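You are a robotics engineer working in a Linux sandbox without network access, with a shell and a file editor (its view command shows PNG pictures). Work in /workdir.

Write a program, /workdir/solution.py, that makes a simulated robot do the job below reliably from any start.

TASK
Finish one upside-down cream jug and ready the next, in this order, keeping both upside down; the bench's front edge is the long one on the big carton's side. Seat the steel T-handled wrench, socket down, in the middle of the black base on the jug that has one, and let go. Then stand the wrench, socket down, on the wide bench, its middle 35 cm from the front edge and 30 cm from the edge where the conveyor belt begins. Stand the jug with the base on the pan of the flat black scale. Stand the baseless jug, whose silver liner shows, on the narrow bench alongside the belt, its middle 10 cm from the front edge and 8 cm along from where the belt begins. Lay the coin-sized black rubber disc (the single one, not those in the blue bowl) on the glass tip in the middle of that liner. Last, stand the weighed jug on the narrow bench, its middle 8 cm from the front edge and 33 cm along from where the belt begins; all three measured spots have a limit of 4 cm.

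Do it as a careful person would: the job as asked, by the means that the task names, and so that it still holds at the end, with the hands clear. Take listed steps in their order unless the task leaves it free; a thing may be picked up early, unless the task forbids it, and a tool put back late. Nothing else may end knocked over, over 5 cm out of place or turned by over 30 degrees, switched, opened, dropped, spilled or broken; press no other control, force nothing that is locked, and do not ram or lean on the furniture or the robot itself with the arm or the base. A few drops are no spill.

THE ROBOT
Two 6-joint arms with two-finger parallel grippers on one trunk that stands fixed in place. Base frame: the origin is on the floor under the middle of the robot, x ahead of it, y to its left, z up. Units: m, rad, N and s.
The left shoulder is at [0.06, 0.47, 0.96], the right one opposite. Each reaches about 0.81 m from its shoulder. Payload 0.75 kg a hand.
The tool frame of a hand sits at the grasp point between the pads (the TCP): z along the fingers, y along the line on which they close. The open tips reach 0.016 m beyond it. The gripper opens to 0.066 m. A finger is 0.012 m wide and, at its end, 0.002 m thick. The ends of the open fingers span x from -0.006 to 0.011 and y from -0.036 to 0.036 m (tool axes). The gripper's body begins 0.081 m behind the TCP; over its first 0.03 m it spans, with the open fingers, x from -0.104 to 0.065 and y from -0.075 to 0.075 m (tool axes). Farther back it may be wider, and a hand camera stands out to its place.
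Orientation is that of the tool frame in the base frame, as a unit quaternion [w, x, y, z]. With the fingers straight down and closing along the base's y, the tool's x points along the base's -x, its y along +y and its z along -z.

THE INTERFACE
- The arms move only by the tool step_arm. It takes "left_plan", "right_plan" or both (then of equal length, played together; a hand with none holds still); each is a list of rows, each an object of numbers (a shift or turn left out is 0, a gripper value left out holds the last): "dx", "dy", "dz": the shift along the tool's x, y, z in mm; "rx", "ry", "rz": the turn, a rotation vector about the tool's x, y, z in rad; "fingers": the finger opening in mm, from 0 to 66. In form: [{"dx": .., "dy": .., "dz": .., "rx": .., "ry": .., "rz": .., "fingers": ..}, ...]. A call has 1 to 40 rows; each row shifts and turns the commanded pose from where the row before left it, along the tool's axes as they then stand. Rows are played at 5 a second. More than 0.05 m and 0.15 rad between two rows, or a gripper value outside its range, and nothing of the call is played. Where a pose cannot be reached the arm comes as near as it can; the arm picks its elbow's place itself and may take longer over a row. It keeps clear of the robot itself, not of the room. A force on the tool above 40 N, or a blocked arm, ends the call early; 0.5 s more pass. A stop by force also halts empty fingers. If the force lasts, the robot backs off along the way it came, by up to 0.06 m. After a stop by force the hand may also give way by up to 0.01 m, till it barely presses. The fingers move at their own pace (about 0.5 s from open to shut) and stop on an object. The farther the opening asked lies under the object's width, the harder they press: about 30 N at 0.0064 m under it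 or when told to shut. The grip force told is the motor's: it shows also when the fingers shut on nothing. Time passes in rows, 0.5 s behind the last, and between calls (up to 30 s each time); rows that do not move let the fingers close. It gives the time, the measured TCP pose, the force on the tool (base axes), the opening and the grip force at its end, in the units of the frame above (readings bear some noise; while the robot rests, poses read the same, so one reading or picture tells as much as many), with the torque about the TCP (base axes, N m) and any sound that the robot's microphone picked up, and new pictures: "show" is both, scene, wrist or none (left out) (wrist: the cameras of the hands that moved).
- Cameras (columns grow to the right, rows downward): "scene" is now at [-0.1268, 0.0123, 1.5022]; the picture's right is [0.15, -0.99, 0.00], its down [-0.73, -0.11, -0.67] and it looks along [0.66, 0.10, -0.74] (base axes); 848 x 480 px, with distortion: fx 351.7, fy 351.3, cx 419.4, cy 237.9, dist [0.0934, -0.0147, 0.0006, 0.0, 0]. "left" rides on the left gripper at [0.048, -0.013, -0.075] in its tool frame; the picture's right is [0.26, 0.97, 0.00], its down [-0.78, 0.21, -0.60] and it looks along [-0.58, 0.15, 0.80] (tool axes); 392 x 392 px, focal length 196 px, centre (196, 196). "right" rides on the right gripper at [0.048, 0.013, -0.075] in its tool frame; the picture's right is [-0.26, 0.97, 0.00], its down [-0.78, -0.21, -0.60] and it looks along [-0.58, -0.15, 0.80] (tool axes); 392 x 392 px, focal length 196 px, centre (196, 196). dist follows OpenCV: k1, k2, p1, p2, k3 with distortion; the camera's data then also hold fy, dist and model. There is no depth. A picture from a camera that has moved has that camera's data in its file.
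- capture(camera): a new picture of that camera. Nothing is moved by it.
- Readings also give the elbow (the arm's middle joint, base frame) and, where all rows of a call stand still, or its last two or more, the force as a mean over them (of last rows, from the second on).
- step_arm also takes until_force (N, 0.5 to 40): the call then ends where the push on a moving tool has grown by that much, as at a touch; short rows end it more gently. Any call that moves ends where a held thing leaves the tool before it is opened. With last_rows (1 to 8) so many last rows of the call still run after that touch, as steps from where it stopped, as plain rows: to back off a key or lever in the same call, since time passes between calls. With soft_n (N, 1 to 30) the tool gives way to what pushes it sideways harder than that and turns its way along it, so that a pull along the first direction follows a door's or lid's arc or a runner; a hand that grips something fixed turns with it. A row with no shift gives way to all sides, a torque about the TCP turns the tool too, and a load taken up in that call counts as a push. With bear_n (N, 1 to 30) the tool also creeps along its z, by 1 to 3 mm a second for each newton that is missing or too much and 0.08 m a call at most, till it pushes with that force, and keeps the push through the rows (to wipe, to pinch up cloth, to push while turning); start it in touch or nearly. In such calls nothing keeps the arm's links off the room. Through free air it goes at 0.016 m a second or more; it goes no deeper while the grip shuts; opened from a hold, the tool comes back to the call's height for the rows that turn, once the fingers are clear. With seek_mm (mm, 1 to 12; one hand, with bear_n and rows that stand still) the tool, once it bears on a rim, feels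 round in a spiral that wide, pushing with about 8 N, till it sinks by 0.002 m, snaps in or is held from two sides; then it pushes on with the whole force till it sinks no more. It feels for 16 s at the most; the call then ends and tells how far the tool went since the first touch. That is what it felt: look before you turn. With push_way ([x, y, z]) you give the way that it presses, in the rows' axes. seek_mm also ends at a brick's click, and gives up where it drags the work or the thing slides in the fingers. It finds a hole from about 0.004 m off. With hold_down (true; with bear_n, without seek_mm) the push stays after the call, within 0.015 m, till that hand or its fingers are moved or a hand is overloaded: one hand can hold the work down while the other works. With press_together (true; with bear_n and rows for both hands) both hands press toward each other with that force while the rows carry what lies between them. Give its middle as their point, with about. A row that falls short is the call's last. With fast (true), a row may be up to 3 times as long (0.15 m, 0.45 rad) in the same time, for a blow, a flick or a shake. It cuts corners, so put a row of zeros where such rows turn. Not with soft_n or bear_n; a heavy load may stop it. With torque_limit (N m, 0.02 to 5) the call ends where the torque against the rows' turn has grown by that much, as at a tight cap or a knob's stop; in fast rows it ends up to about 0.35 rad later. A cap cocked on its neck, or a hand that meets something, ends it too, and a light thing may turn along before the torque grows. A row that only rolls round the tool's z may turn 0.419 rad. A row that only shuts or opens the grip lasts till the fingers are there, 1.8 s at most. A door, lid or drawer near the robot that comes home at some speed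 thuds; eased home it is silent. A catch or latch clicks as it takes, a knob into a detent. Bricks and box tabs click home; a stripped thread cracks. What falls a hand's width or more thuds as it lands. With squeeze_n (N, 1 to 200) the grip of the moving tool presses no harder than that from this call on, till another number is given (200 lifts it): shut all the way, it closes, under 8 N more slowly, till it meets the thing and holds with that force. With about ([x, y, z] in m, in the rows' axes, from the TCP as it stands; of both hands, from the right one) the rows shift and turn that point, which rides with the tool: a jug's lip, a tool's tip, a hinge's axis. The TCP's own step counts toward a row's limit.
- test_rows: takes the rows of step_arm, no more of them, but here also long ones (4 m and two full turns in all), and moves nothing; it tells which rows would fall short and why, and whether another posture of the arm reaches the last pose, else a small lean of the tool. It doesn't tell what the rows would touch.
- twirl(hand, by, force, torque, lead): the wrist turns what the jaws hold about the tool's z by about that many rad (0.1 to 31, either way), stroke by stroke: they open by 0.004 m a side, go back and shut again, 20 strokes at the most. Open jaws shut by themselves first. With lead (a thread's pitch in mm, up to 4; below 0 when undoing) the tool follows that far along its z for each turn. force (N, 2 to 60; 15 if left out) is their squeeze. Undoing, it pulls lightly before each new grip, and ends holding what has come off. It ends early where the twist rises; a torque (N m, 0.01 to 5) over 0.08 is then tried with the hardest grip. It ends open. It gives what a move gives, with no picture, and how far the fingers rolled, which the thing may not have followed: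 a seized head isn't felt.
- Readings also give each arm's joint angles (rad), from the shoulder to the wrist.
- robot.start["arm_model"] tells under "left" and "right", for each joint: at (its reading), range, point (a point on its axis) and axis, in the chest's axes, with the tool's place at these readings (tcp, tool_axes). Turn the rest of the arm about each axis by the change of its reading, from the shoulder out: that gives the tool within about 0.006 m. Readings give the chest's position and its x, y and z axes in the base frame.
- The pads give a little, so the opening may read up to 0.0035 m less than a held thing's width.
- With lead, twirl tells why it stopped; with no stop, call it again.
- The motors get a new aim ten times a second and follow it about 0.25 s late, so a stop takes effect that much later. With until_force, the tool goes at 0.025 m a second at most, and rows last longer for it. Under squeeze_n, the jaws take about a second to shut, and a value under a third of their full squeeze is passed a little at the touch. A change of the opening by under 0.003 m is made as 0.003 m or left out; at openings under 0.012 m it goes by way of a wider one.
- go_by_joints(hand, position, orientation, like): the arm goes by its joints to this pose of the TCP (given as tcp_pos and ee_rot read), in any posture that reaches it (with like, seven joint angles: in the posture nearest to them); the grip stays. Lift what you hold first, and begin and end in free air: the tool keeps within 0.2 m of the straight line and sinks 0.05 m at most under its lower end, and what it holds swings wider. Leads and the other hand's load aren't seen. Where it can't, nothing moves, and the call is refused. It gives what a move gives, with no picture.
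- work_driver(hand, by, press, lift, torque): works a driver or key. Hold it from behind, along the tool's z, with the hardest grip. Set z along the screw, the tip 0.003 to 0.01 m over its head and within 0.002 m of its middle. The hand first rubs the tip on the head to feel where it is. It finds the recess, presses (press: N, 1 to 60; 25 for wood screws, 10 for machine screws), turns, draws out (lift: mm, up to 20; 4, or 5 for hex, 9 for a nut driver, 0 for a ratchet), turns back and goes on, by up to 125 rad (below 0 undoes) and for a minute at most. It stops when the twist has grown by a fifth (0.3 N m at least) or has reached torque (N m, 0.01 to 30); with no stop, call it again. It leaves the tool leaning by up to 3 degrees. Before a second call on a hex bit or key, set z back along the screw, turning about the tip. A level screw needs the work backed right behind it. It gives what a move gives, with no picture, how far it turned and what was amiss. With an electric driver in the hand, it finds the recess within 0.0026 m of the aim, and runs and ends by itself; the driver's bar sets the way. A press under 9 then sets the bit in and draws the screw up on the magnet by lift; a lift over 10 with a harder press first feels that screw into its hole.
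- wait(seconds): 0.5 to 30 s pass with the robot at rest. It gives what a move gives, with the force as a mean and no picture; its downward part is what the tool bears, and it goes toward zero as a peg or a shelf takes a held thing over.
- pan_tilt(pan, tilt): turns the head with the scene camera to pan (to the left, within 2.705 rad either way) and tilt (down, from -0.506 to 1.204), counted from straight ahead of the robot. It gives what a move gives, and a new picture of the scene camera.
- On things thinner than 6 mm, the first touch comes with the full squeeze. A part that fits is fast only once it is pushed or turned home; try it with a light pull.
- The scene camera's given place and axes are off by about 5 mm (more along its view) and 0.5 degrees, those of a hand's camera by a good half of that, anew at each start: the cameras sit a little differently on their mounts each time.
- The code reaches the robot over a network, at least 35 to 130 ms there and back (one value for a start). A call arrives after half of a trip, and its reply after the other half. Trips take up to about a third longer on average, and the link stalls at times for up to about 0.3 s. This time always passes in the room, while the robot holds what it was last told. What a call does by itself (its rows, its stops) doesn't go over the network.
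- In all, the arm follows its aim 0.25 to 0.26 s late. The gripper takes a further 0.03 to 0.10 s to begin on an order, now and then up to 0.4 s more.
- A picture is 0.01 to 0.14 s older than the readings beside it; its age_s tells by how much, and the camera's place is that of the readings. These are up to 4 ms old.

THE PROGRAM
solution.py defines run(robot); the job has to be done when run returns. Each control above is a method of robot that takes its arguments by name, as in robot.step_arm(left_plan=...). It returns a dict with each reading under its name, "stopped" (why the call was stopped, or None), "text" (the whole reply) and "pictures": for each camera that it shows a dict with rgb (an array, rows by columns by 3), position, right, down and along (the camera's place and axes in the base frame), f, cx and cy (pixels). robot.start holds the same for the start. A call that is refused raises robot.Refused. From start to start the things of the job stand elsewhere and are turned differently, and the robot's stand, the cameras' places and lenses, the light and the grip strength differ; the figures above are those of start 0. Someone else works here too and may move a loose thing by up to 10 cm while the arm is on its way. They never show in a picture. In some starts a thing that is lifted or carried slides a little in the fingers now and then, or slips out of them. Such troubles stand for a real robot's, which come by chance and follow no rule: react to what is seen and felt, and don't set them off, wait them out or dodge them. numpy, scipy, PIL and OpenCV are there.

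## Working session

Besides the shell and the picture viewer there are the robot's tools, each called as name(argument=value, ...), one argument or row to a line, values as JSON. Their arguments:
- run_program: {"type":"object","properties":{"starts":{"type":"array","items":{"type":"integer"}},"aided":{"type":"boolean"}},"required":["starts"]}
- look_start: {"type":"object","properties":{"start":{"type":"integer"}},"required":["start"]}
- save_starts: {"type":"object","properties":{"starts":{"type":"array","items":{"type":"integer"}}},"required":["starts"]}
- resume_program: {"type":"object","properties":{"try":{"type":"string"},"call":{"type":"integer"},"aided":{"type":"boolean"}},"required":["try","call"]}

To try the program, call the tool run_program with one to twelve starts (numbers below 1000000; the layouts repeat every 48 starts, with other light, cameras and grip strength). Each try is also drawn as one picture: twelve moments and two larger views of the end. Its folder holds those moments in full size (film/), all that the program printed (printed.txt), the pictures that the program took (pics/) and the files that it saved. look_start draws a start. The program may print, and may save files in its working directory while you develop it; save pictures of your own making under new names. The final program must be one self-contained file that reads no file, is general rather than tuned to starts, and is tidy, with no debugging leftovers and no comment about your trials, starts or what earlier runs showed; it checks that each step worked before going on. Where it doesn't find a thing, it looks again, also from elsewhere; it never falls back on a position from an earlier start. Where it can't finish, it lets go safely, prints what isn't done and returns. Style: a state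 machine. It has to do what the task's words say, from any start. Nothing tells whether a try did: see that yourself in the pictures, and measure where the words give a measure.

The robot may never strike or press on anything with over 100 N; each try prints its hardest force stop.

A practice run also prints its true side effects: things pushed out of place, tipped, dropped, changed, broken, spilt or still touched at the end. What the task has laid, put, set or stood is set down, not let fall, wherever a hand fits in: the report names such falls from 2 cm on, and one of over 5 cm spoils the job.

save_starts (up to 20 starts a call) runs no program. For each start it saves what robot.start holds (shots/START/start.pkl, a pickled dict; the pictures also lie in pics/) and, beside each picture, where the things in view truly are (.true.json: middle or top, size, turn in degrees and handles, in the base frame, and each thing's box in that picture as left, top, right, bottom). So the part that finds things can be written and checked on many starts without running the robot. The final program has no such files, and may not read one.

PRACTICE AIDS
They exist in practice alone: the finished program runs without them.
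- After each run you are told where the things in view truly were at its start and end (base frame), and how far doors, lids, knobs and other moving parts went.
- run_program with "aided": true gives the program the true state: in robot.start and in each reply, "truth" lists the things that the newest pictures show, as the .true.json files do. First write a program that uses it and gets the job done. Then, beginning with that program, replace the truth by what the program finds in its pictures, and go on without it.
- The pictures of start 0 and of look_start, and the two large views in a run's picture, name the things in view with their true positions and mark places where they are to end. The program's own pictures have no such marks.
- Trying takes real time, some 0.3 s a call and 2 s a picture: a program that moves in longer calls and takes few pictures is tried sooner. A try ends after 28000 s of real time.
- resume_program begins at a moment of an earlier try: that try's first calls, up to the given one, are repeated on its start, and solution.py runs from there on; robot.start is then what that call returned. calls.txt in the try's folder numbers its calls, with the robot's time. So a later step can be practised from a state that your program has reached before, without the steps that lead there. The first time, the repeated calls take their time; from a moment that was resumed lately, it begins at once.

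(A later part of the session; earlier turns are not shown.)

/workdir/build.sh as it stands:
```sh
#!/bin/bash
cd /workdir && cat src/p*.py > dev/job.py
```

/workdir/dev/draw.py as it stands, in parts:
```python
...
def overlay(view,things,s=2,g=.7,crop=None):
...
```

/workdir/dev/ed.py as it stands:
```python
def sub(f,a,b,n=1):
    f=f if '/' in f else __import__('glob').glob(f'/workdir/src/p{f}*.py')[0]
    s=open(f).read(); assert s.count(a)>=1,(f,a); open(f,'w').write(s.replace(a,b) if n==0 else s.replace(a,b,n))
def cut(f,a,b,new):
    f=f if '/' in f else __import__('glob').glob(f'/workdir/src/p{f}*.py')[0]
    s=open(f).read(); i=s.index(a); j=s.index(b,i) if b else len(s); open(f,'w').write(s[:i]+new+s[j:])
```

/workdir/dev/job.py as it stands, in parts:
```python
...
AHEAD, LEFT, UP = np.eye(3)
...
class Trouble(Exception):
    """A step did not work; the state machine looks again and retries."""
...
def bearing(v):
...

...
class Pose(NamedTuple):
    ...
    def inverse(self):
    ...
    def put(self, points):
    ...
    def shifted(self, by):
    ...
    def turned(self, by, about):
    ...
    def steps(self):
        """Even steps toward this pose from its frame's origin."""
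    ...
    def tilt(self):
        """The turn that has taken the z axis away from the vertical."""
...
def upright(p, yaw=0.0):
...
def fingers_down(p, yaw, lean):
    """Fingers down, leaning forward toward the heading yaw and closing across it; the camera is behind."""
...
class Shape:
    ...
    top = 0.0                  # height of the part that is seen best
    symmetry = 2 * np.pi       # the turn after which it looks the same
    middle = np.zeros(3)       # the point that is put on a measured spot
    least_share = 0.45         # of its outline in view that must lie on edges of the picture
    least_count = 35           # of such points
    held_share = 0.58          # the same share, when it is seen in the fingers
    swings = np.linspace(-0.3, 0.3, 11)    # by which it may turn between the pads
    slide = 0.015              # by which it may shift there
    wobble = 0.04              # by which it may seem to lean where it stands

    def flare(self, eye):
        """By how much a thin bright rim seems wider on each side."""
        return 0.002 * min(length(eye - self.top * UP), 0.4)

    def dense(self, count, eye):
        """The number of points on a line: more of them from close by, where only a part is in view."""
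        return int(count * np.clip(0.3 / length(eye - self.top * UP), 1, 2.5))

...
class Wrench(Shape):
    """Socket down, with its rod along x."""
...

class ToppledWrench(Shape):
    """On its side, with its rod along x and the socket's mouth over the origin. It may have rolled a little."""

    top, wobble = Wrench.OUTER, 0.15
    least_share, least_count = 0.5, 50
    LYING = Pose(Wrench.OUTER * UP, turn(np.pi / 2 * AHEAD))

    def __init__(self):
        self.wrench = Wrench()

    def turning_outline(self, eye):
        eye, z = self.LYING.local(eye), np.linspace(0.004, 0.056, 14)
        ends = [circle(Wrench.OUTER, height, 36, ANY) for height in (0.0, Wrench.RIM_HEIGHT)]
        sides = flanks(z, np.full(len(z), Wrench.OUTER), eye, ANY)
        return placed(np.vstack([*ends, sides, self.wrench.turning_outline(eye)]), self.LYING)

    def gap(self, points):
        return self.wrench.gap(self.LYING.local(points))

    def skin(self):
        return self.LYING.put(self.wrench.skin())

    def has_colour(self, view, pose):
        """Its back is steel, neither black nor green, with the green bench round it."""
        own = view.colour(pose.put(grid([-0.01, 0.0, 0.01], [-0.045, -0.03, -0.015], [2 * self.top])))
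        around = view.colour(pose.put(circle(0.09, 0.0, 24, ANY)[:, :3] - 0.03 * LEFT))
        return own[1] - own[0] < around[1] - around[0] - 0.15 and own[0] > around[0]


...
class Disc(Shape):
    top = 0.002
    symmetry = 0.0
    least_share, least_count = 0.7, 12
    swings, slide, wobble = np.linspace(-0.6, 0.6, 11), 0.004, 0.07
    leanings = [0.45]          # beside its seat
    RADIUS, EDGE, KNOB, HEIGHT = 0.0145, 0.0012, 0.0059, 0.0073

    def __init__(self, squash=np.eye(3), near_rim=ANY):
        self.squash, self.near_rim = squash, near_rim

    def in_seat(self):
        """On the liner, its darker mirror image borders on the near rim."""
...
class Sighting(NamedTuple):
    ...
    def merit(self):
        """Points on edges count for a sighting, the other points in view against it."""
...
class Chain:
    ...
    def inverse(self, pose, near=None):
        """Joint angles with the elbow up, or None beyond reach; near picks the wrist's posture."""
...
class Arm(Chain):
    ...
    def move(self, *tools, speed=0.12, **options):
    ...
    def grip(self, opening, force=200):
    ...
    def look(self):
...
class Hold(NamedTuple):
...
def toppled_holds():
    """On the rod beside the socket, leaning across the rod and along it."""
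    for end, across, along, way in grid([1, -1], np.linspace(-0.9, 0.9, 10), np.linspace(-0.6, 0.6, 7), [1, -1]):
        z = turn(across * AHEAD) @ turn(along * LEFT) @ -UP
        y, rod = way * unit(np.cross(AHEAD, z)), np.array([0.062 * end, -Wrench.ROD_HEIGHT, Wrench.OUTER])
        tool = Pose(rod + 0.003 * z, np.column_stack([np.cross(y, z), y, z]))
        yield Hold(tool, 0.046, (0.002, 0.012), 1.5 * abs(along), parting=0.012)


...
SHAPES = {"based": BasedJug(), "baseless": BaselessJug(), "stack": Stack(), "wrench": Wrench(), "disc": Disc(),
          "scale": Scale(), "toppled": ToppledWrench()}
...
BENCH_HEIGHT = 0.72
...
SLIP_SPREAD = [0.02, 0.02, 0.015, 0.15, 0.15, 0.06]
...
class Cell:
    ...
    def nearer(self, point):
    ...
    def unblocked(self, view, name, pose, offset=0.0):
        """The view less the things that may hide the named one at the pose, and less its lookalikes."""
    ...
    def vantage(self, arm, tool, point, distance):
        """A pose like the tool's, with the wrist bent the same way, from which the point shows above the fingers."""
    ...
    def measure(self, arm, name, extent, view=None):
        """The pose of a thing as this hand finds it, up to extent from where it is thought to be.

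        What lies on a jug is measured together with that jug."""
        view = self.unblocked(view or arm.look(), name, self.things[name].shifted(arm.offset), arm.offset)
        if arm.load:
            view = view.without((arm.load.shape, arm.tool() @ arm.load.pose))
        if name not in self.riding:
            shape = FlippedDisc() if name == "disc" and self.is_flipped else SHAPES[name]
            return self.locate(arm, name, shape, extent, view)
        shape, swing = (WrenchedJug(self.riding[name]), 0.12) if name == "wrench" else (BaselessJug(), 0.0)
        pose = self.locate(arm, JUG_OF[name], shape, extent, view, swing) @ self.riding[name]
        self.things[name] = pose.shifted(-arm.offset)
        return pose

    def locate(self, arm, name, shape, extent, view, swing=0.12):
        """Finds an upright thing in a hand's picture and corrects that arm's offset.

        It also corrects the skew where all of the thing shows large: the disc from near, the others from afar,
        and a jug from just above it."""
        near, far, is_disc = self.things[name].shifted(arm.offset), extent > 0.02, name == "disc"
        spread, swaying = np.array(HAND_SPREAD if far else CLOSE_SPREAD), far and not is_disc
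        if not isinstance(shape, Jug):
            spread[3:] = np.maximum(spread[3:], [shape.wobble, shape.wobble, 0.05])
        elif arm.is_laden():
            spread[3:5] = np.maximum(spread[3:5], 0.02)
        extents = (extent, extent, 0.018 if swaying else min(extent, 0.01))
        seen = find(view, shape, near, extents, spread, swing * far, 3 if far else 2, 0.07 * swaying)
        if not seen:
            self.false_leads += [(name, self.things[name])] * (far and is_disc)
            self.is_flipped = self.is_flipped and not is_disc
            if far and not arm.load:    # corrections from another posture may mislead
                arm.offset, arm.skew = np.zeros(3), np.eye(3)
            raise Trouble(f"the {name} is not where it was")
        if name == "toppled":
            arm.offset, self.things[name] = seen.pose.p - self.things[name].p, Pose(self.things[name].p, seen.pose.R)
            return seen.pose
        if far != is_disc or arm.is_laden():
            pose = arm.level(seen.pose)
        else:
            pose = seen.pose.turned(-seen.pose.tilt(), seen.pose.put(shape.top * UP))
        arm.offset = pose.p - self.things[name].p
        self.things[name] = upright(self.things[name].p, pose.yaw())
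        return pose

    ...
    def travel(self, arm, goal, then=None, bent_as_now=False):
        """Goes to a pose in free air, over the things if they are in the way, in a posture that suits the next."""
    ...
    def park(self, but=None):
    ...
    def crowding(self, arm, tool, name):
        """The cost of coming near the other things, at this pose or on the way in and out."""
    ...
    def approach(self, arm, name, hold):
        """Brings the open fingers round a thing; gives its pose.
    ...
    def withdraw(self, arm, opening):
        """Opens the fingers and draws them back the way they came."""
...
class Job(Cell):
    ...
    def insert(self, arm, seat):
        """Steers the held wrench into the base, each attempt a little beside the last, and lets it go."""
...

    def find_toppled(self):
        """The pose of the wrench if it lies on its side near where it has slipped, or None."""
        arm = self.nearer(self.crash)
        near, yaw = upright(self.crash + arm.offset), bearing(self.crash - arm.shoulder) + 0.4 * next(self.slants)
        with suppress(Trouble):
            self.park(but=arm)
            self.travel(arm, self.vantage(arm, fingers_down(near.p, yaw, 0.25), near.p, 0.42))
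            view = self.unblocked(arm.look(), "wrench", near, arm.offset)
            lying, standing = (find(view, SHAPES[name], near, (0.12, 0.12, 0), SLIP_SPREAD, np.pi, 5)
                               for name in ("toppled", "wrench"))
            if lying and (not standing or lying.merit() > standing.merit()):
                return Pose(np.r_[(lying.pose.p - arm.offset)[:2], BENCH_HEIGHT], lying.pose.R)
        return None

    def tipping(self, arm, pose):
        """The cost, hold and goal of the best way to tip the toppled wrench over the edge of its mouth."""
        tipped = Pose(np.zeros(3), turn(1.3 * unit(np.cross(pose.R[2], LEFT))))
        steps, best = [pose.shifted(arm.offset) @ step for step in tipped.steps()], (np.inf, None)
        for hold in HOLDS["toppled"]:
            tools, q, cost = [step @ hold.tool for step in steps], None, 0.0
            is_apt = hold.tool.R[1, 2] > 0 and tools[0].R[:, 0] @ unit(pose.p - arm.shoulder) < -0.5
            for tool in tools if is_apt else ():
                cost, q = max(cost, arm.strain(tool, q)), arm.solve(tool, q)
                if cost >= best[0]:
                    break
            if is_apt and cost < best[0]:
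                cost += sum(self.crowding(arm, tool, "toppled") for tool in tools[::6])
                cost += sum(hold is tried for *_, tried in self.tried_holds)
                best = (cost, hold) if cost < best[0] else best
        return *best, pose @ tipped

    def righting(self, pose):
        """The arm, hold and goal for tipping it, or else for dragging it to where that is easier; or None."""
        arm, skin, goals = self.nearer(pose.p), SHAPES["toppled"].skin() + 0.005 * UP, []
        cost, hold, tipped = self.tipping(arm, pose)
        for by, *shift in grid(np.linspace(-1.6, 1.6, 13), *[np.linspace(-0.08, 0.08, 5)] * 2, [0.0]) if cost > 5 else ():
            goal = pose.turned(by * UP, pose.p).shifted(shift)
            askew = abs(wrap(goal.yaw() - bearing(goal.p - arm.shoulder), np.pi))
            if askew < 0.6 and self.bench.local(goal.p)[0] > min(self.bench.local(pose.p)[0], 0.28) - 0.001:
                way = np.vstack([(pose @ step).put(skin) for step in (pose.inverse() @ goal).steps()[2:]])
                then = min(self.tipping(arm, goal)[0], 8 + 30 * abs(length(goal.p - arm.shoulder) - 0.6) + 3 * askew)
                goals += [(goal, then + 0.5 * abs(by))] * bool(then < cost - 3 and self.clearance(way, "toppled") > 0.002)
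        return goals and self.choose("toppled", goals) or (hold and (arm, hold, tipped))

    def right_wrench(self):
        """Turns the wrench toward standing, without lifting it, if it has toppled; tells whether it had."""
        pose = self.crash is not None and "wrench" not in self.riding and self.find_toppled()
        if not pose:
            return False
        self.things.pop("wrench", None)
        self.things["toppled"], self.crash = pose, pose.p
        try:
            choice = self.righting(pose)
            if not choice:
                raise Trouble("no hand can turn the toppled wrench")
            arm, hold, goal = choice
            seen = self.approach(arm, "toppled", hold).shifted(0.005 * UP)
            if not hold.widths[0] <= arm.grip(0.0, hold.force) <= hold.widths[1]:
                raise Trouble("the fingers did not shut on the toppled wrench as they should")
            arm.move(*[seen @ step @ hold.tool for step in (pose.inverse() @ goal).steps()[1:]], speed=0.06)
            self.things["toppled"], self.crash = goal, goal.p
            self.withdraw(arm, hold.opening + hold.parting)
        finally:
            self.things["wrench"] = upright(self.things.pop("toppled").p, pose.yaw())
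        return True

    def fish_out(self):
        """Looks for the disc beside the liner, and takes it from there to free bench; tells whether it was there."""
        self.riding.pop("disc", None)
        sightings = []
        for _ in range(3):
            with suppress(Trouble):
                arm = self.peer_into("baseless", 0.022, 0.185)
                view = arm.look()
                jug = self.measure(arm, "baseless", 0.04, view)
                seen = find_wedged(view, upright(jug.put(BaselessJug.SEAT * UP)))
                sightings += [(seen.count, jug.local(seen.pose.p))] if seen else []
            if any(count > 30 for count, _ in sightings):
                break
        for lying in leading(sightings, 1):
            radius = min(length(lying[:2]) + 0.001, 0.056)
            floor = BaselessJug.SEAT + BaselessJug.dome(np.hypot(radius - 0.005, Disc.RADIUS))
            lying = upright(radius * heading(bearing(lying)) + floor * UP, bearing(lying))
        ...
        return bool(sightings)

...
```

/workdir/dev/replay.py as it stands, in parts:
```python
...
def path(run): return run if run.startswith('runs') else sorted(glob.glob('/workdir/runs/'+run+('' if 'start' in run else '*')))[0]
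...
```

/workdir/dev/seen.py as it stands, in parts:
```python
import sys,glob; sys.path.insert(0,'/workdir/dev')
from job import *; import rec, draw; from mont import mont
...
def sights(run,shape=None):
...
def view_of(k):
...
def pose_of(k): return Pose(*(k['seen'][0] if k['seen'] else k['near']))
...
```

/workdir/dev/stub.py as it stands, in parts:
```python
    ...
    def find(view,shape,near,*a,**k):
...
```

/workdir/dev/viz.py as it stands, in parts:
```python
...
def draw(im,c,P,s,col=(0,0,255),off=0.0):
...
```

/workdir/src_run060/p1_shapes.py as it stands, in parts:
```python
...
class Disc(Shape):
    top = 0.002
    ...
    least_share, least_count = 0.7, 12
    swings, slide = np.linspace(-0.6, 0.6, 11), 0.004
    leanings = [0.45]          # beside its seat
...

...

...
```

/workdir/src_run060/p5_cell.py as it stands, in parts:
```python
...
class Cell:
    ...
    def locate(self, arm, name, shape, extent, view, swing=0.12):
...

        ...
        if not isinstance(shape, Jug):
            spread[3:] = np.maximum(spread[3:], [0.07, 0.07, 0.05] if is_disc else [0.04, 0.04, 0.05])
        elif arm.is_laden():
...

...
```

View /workdir/view/a.png

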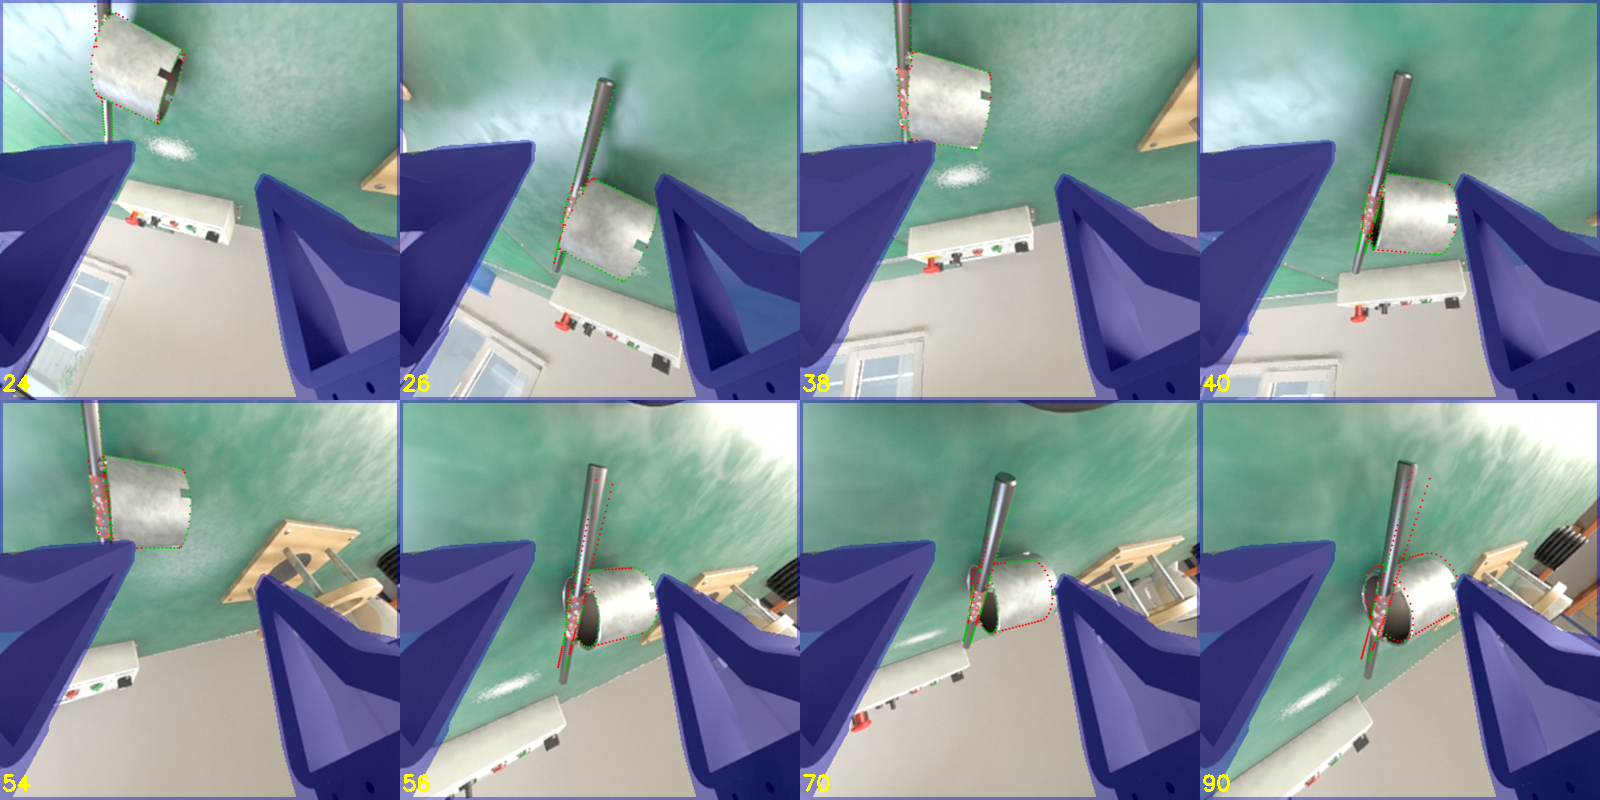

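```bash
cd /workdir; PYTHONPATH=dev python3 - <<'E'
from ed import *
sub('1','''    wobble = 0.04              # by which it may seem to lean where it stands
''','')
sub('1','swings, slide, wobble = np.linspace(-0.6, 0.6, 11), 0.004, 0.07','swings, slide = np.linspace(-0.6, 0.6, 11), 0.004')
sub('1','top, wobble = Wrench.OUTER, 0.15','top = Wrench.OUTER')
sub('1','least_share, least_count = 0.5, 50','least_share, least_count = 0.55, 50')
sub('5','''np.maximum(spread[3:], [shape.wobble, shape.wobble, 0.05])''','''np.maximum(spread[3:], [0.07, 0.07, 0.05] if is_disc else [0.04, 0.04, 0.05])''')
sub('5','''        if name == "toppled":
            arm.offset, self.things[name] = seen.pose.p - self.things[name].p, Pose(self.things[name].p, seen.pose.R)
            return seen.pose
''','')
sub('5','''        if name not in self.riding:
            shape = Flipped''','''        if name == "toppled":
            near, extents = self.things[name].shifted(arm.offset), (extent, extent, extent / 2)
            return self.note_toppled(arm, find(view, SHAPES[name], near, extents, SLIP_SPREAD, 0.08, 2, 0.09))
        if name not in self.riding:
            shape = Flipped''')
sub('5','''    def locate(self, arm''','''    def note_toppled(self, arm, seen):
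        """Keeps the toppled wrench where this hand finds it, for the head does not; gives that pose."""
        if not seen:
            raise Trouble("the toppled wrench is not where it was")
        arm.offset = (seen.pose.p[2] - BENCH_HEIGHT) * UP
        self.things["toppled"] = seen.pose.shifted(-arm.offset)
        return seen.pose

    def locate(self, arm''')
sub('4','''np.array([0.062 * end,''','''np.array([0.056 * end,''')
sub('4','''Pose(rod + 0.003 * z,''','''Pose(rod - 0.005 * z,''')
sub('4','''Hold(tool, 0.046, (0.002, 0.012), 1.5 * abs(along), parting=0.012)''','''Hold(tool, 0.032, (0.002, 0.012), 1.5 * abs(along) + abs(across), parting=0.024)''')
cut('6','    def find_toppled(self):','    def tipping(','''    def is_toppled(self, arm):
        """Looks whether the wrench lies on its side near where it has slipped, and then measures it from nearer."""
        near, yaw = upright(self.crash), bearing(self.crash - arm.shoulder) + 0.4 * next(self.slants)
        self.park(but=arm)
        self.travel(arm, self.vantage(arm, fingers_down(near.p, yaw, 0.25), near.p, 0.42))
        view = self.unblocked(arm.look(), "wrench", near)
        lying, standing = (find(view, SHAPES[name], near, (0.12, 0.12, 0), SLIP_SPREAD, np.pi, 5)
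                           for name in ("toppled", "wrench"))
        if not lying or (standing and standing.merit() > lying.merit()):
            return False
        self.things.pop("wrench", None)
        middle = self.note_toppled(arm, lying).put(ToppledWrench.LYING.put(0.04 * UP))
        self.travel(arm, self.vantage(arm, fingers_down(middle, yaw, 0.25), middle, 0.26))
        self.measure(arm, "toppled", 0.04)
        return True

''')
cut('6','    def right_wrench(self):','    def fish_out(self):','''    def right_wrench(self):
        """Turns the wrench toward standing, without lifting it, if it has toppled; tells whether it had."""
        if self.crash is None or "wrench" in self.riding:
            return False
        try:
            if not self.is_toppled(self.nearer(self.crash)):
                return False
            pose = self.things["toppled"]
            choice = self.righting(pose)
            if not choice:
                raise Trouble("no hand can turn the toppled wrench")
            arm, hold, goal = choice
            seen = self.approach(arm, "toppled", hold).shifted(0.005 * UP)
            if not hold.widths[0] <= arm.grip(0.0, hold.force) <= hold.widths[1]:
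                raise Trouble("the fingers did not shut on the toppled wrench as they should")
            arm.move(*[seen @ step @ hold.tool for step in (pose.inverse() @ goal).steps()[1:]], speed=0.06)
            self.things["toppled"] = goal
            self.withdraw(arm, hold.opening + hold.parting)
            return True
        except Trouble:
            if "toppled" in self.things:
                raise
            return False
        finally:
            if "toppled" in self.things:
                self.things["wrench"] = self.things.pop("toppled") @ ToppledWrench.LYING
                self.crash = np.r_[self.things["wrench"].p[:2], BENCH_HEIGHT]
                self.things["wrench"] = upright(self.crash, self.things["wrench"].yaw())

''')
sub('6','''                self.things["wrench"] = self.things.pop("toppled") @ ToppledWrench.LYING
                self.crash = np.r_[self.things["wrench"].p[:2], BENCH_HEIGHT]
                self.things["wrench"] = upright(self.crash, self.things["wrench"].yaw())
''','''                pose = self.things.pop("toppled")
                self.crash = np.r_[(pose @ ToppledWrench.LYING).put(0.04 * UP)[:2], BENCH_HEIGHT]
                self.things["wrench"] = upright(self.crash, pose.yaw())
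''')
sub('6','goal = pose.turned(by * UP, pose.p).shifted(shift)','goal = upright(pose.p + shift, pose.yaw() + by)')
sub('6','''cost += sum(self.crowding(arm, tool, "toppled") for tool in tools[::6])''','''cost += 2 * sum(self.crowding(arm, tool, "toppled") for tool in tools[::6])''')
E
./build.sh; ./py - <<'E'
import sys,time; sys.path.insert(0,'/workdir/dev')
from seen import *
ims=[]; sh=ToppledWrench()
for k in sights('062_start201',['ToppledWrench']):
    if k['n'] in (24,26,38,40,54,56,70,90,68,80,88):
        e=.012 if k['n'] in(26,40,56,70,90) else .04; t=time.time()
        s=find(view_of(k),sh,Pose(*k['near']),(e,e,e/2),SLIP_SPREAD,.08,2,.09)
        print(k['n'],s and (s.pose.p*1000,round(np.degrees(s.pose.yaw())),np.degrees(s.pose.tilt()),round(s.share,2),s.count),f'{time.time()-t:.0f}s')
        im=cv2.resize(draw.overlay(view_of(k),[(sh,s.pose if s else pose_of(k))],2),(400,400),interpolation=cv2.INTER_AREA); cv2.putText(im,str(k['n']),(2,390),0,.7,(0,255,255),2)
        if e<.02: ims.append(im)
cv2.imwrite('view/a.png',np.hstack(ims[1:]))
E
```

```text
24 (array([681.4, 362. , 712. ]), -33, array([-2.8, -7.4,  0. ]), np.float64(0.72), 84) 5s
26 (array([686.7, 354.8, 717.6]), -33, array([ -2.7, -11.4,   0. ]), np.float64(0.82), 127) 0s
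38 (array([691.8, 366.9, 725.1]), -31, array([ 1.9, -9.7,  0. ]), np.float64(0.8), 78) 1s
40 (array([689.6, 357.9, 724.7]), -30, array([ 4.8, -5.7,  0. ]), np.float64(0.8), 146) 0s
54 (array([612.8, 407.9, 731.1]), 1, array([ 6.7, -3.9,  0. ]), np.float64(0.77), 94) 6s
56 (array([618.5, 397.4, 733.6]), 1, array([ 3.4, -8.6,  0. ]), np.float64(0.8), 152) 0s
68 (array([616.5, 401.3, 732.2]), -1, array([ 5.9, -9.2,  0. ]), np.float64(0.81), 95) 1s
70 (array([616.8, 391.5, 732. ]), 3, array([ 3.6, -5.2,  0. ]), np.float64(0.68), 125) 0s
80 (array([619. , 403.2, 732.2]), 0, array([ 3.8, -5.7,  0. ]), np.float64(0.85), 94) 1s
88 (array([615.6, 403.1, 733.4]), 2, array([ 5.8, -0.3,  0. ]), np.float64(0.87), 90) 1s
90 (array([621.5, 396.7, 734.3]), 1, array([ 3. , -6.6,  0. ]), np.float64(0.82), 154) 0s
```

View /workdir/view/a.png

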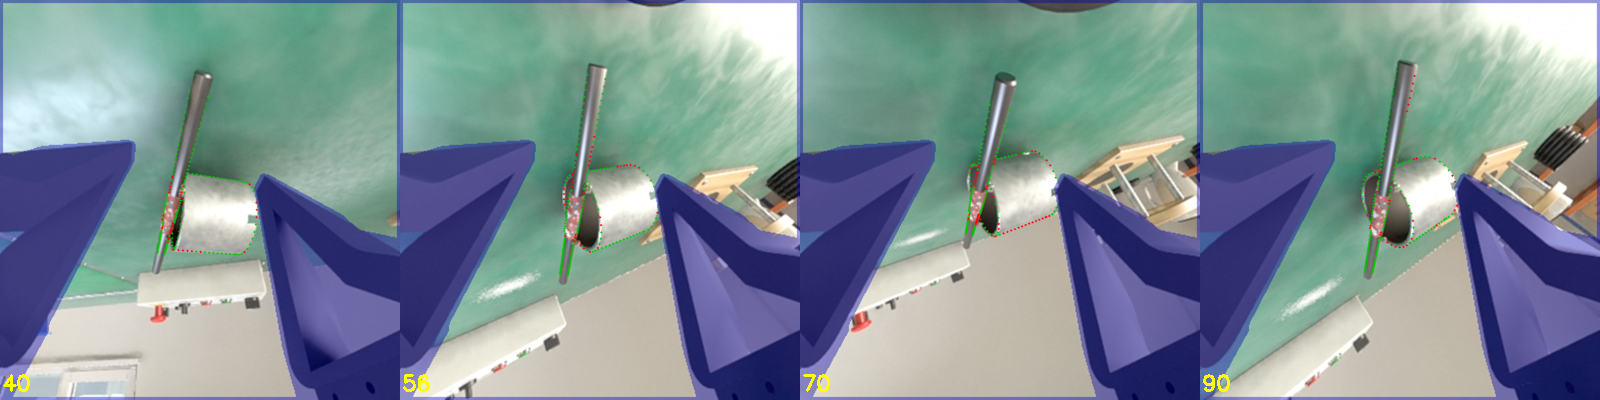

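```bash
cd /workdir; ls; ls src; wc -l src/* dev/job.py solution_run060.py; cat dev/exp_top.py
```

```text
build.sh
dev
pics
py
runs
shots
solution.py
solution_run050.py
solution_run060.py
src
src_bak_0340
src_bak_0430
src_bak_0600
src_bak_0730
src_bak_0840
src_bak_1100
src_bak_1330
src_bak_1420
src_bak_1430
src_bak_1550
src_bak_1720
src_bak_1750
src_bak_1937
src_bak_2002
src_run060
start0
tab.py
view
p0_head.py
p1_shapes.py
p2_vision.py
p3_arm.py
p4_holds.py
p5_cell.py
p6_job.py
   110 src/p0_head.py
   518 src/p1_shapes.py
   260 src/p2_vision.py
   417 src/p3_arm.py
    97 src/p4_holds.py
   506 src/p5_cell.py
   518 src/p6_job.py
  2426 dev/job.py
  2281 solution_run060.py
  7133 total
import sys; sys.path.insert(0,'/workdir/dev')
import numpy as np, rec, job, stub, traceback
from job import *
def run(robot):
    sys.stdout=open('out.txt','w',buffering=1)
    import shutil; shutil.copy('/workdir/dev/job.py','job.py')
    R=rec.Rec(robot); stub.instrument(R); J=Job(R)
    try:
        a=J.arms['left']; a.reset(); a.grip(0.05); a.move(backed(a.tool(),0.05),speed=0.06); a.reset(); a.rise(0.1); a.grip(WIDE_OPEN)
        J.park()
        J.prepare(); J.survey('based')
        J.things['wrench']=J.spot_of('wrench'); J.crash=J.spot_of('wrench').p; J.fallen.add('wrench')
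        J.prepare=lambda:'stand_wrench'; J.weigh_jug=lambda:'done'; job.MOST_TRIES=6; J.give_up=lambda:None
        J.run()
    except Exception: traceback.print_exc(file=sys.stdout)
    sys.stdout=sys.__stdout__
    print(''.join(l for l in open('out.txt') if l[0] not in ' #')[-700:])
```

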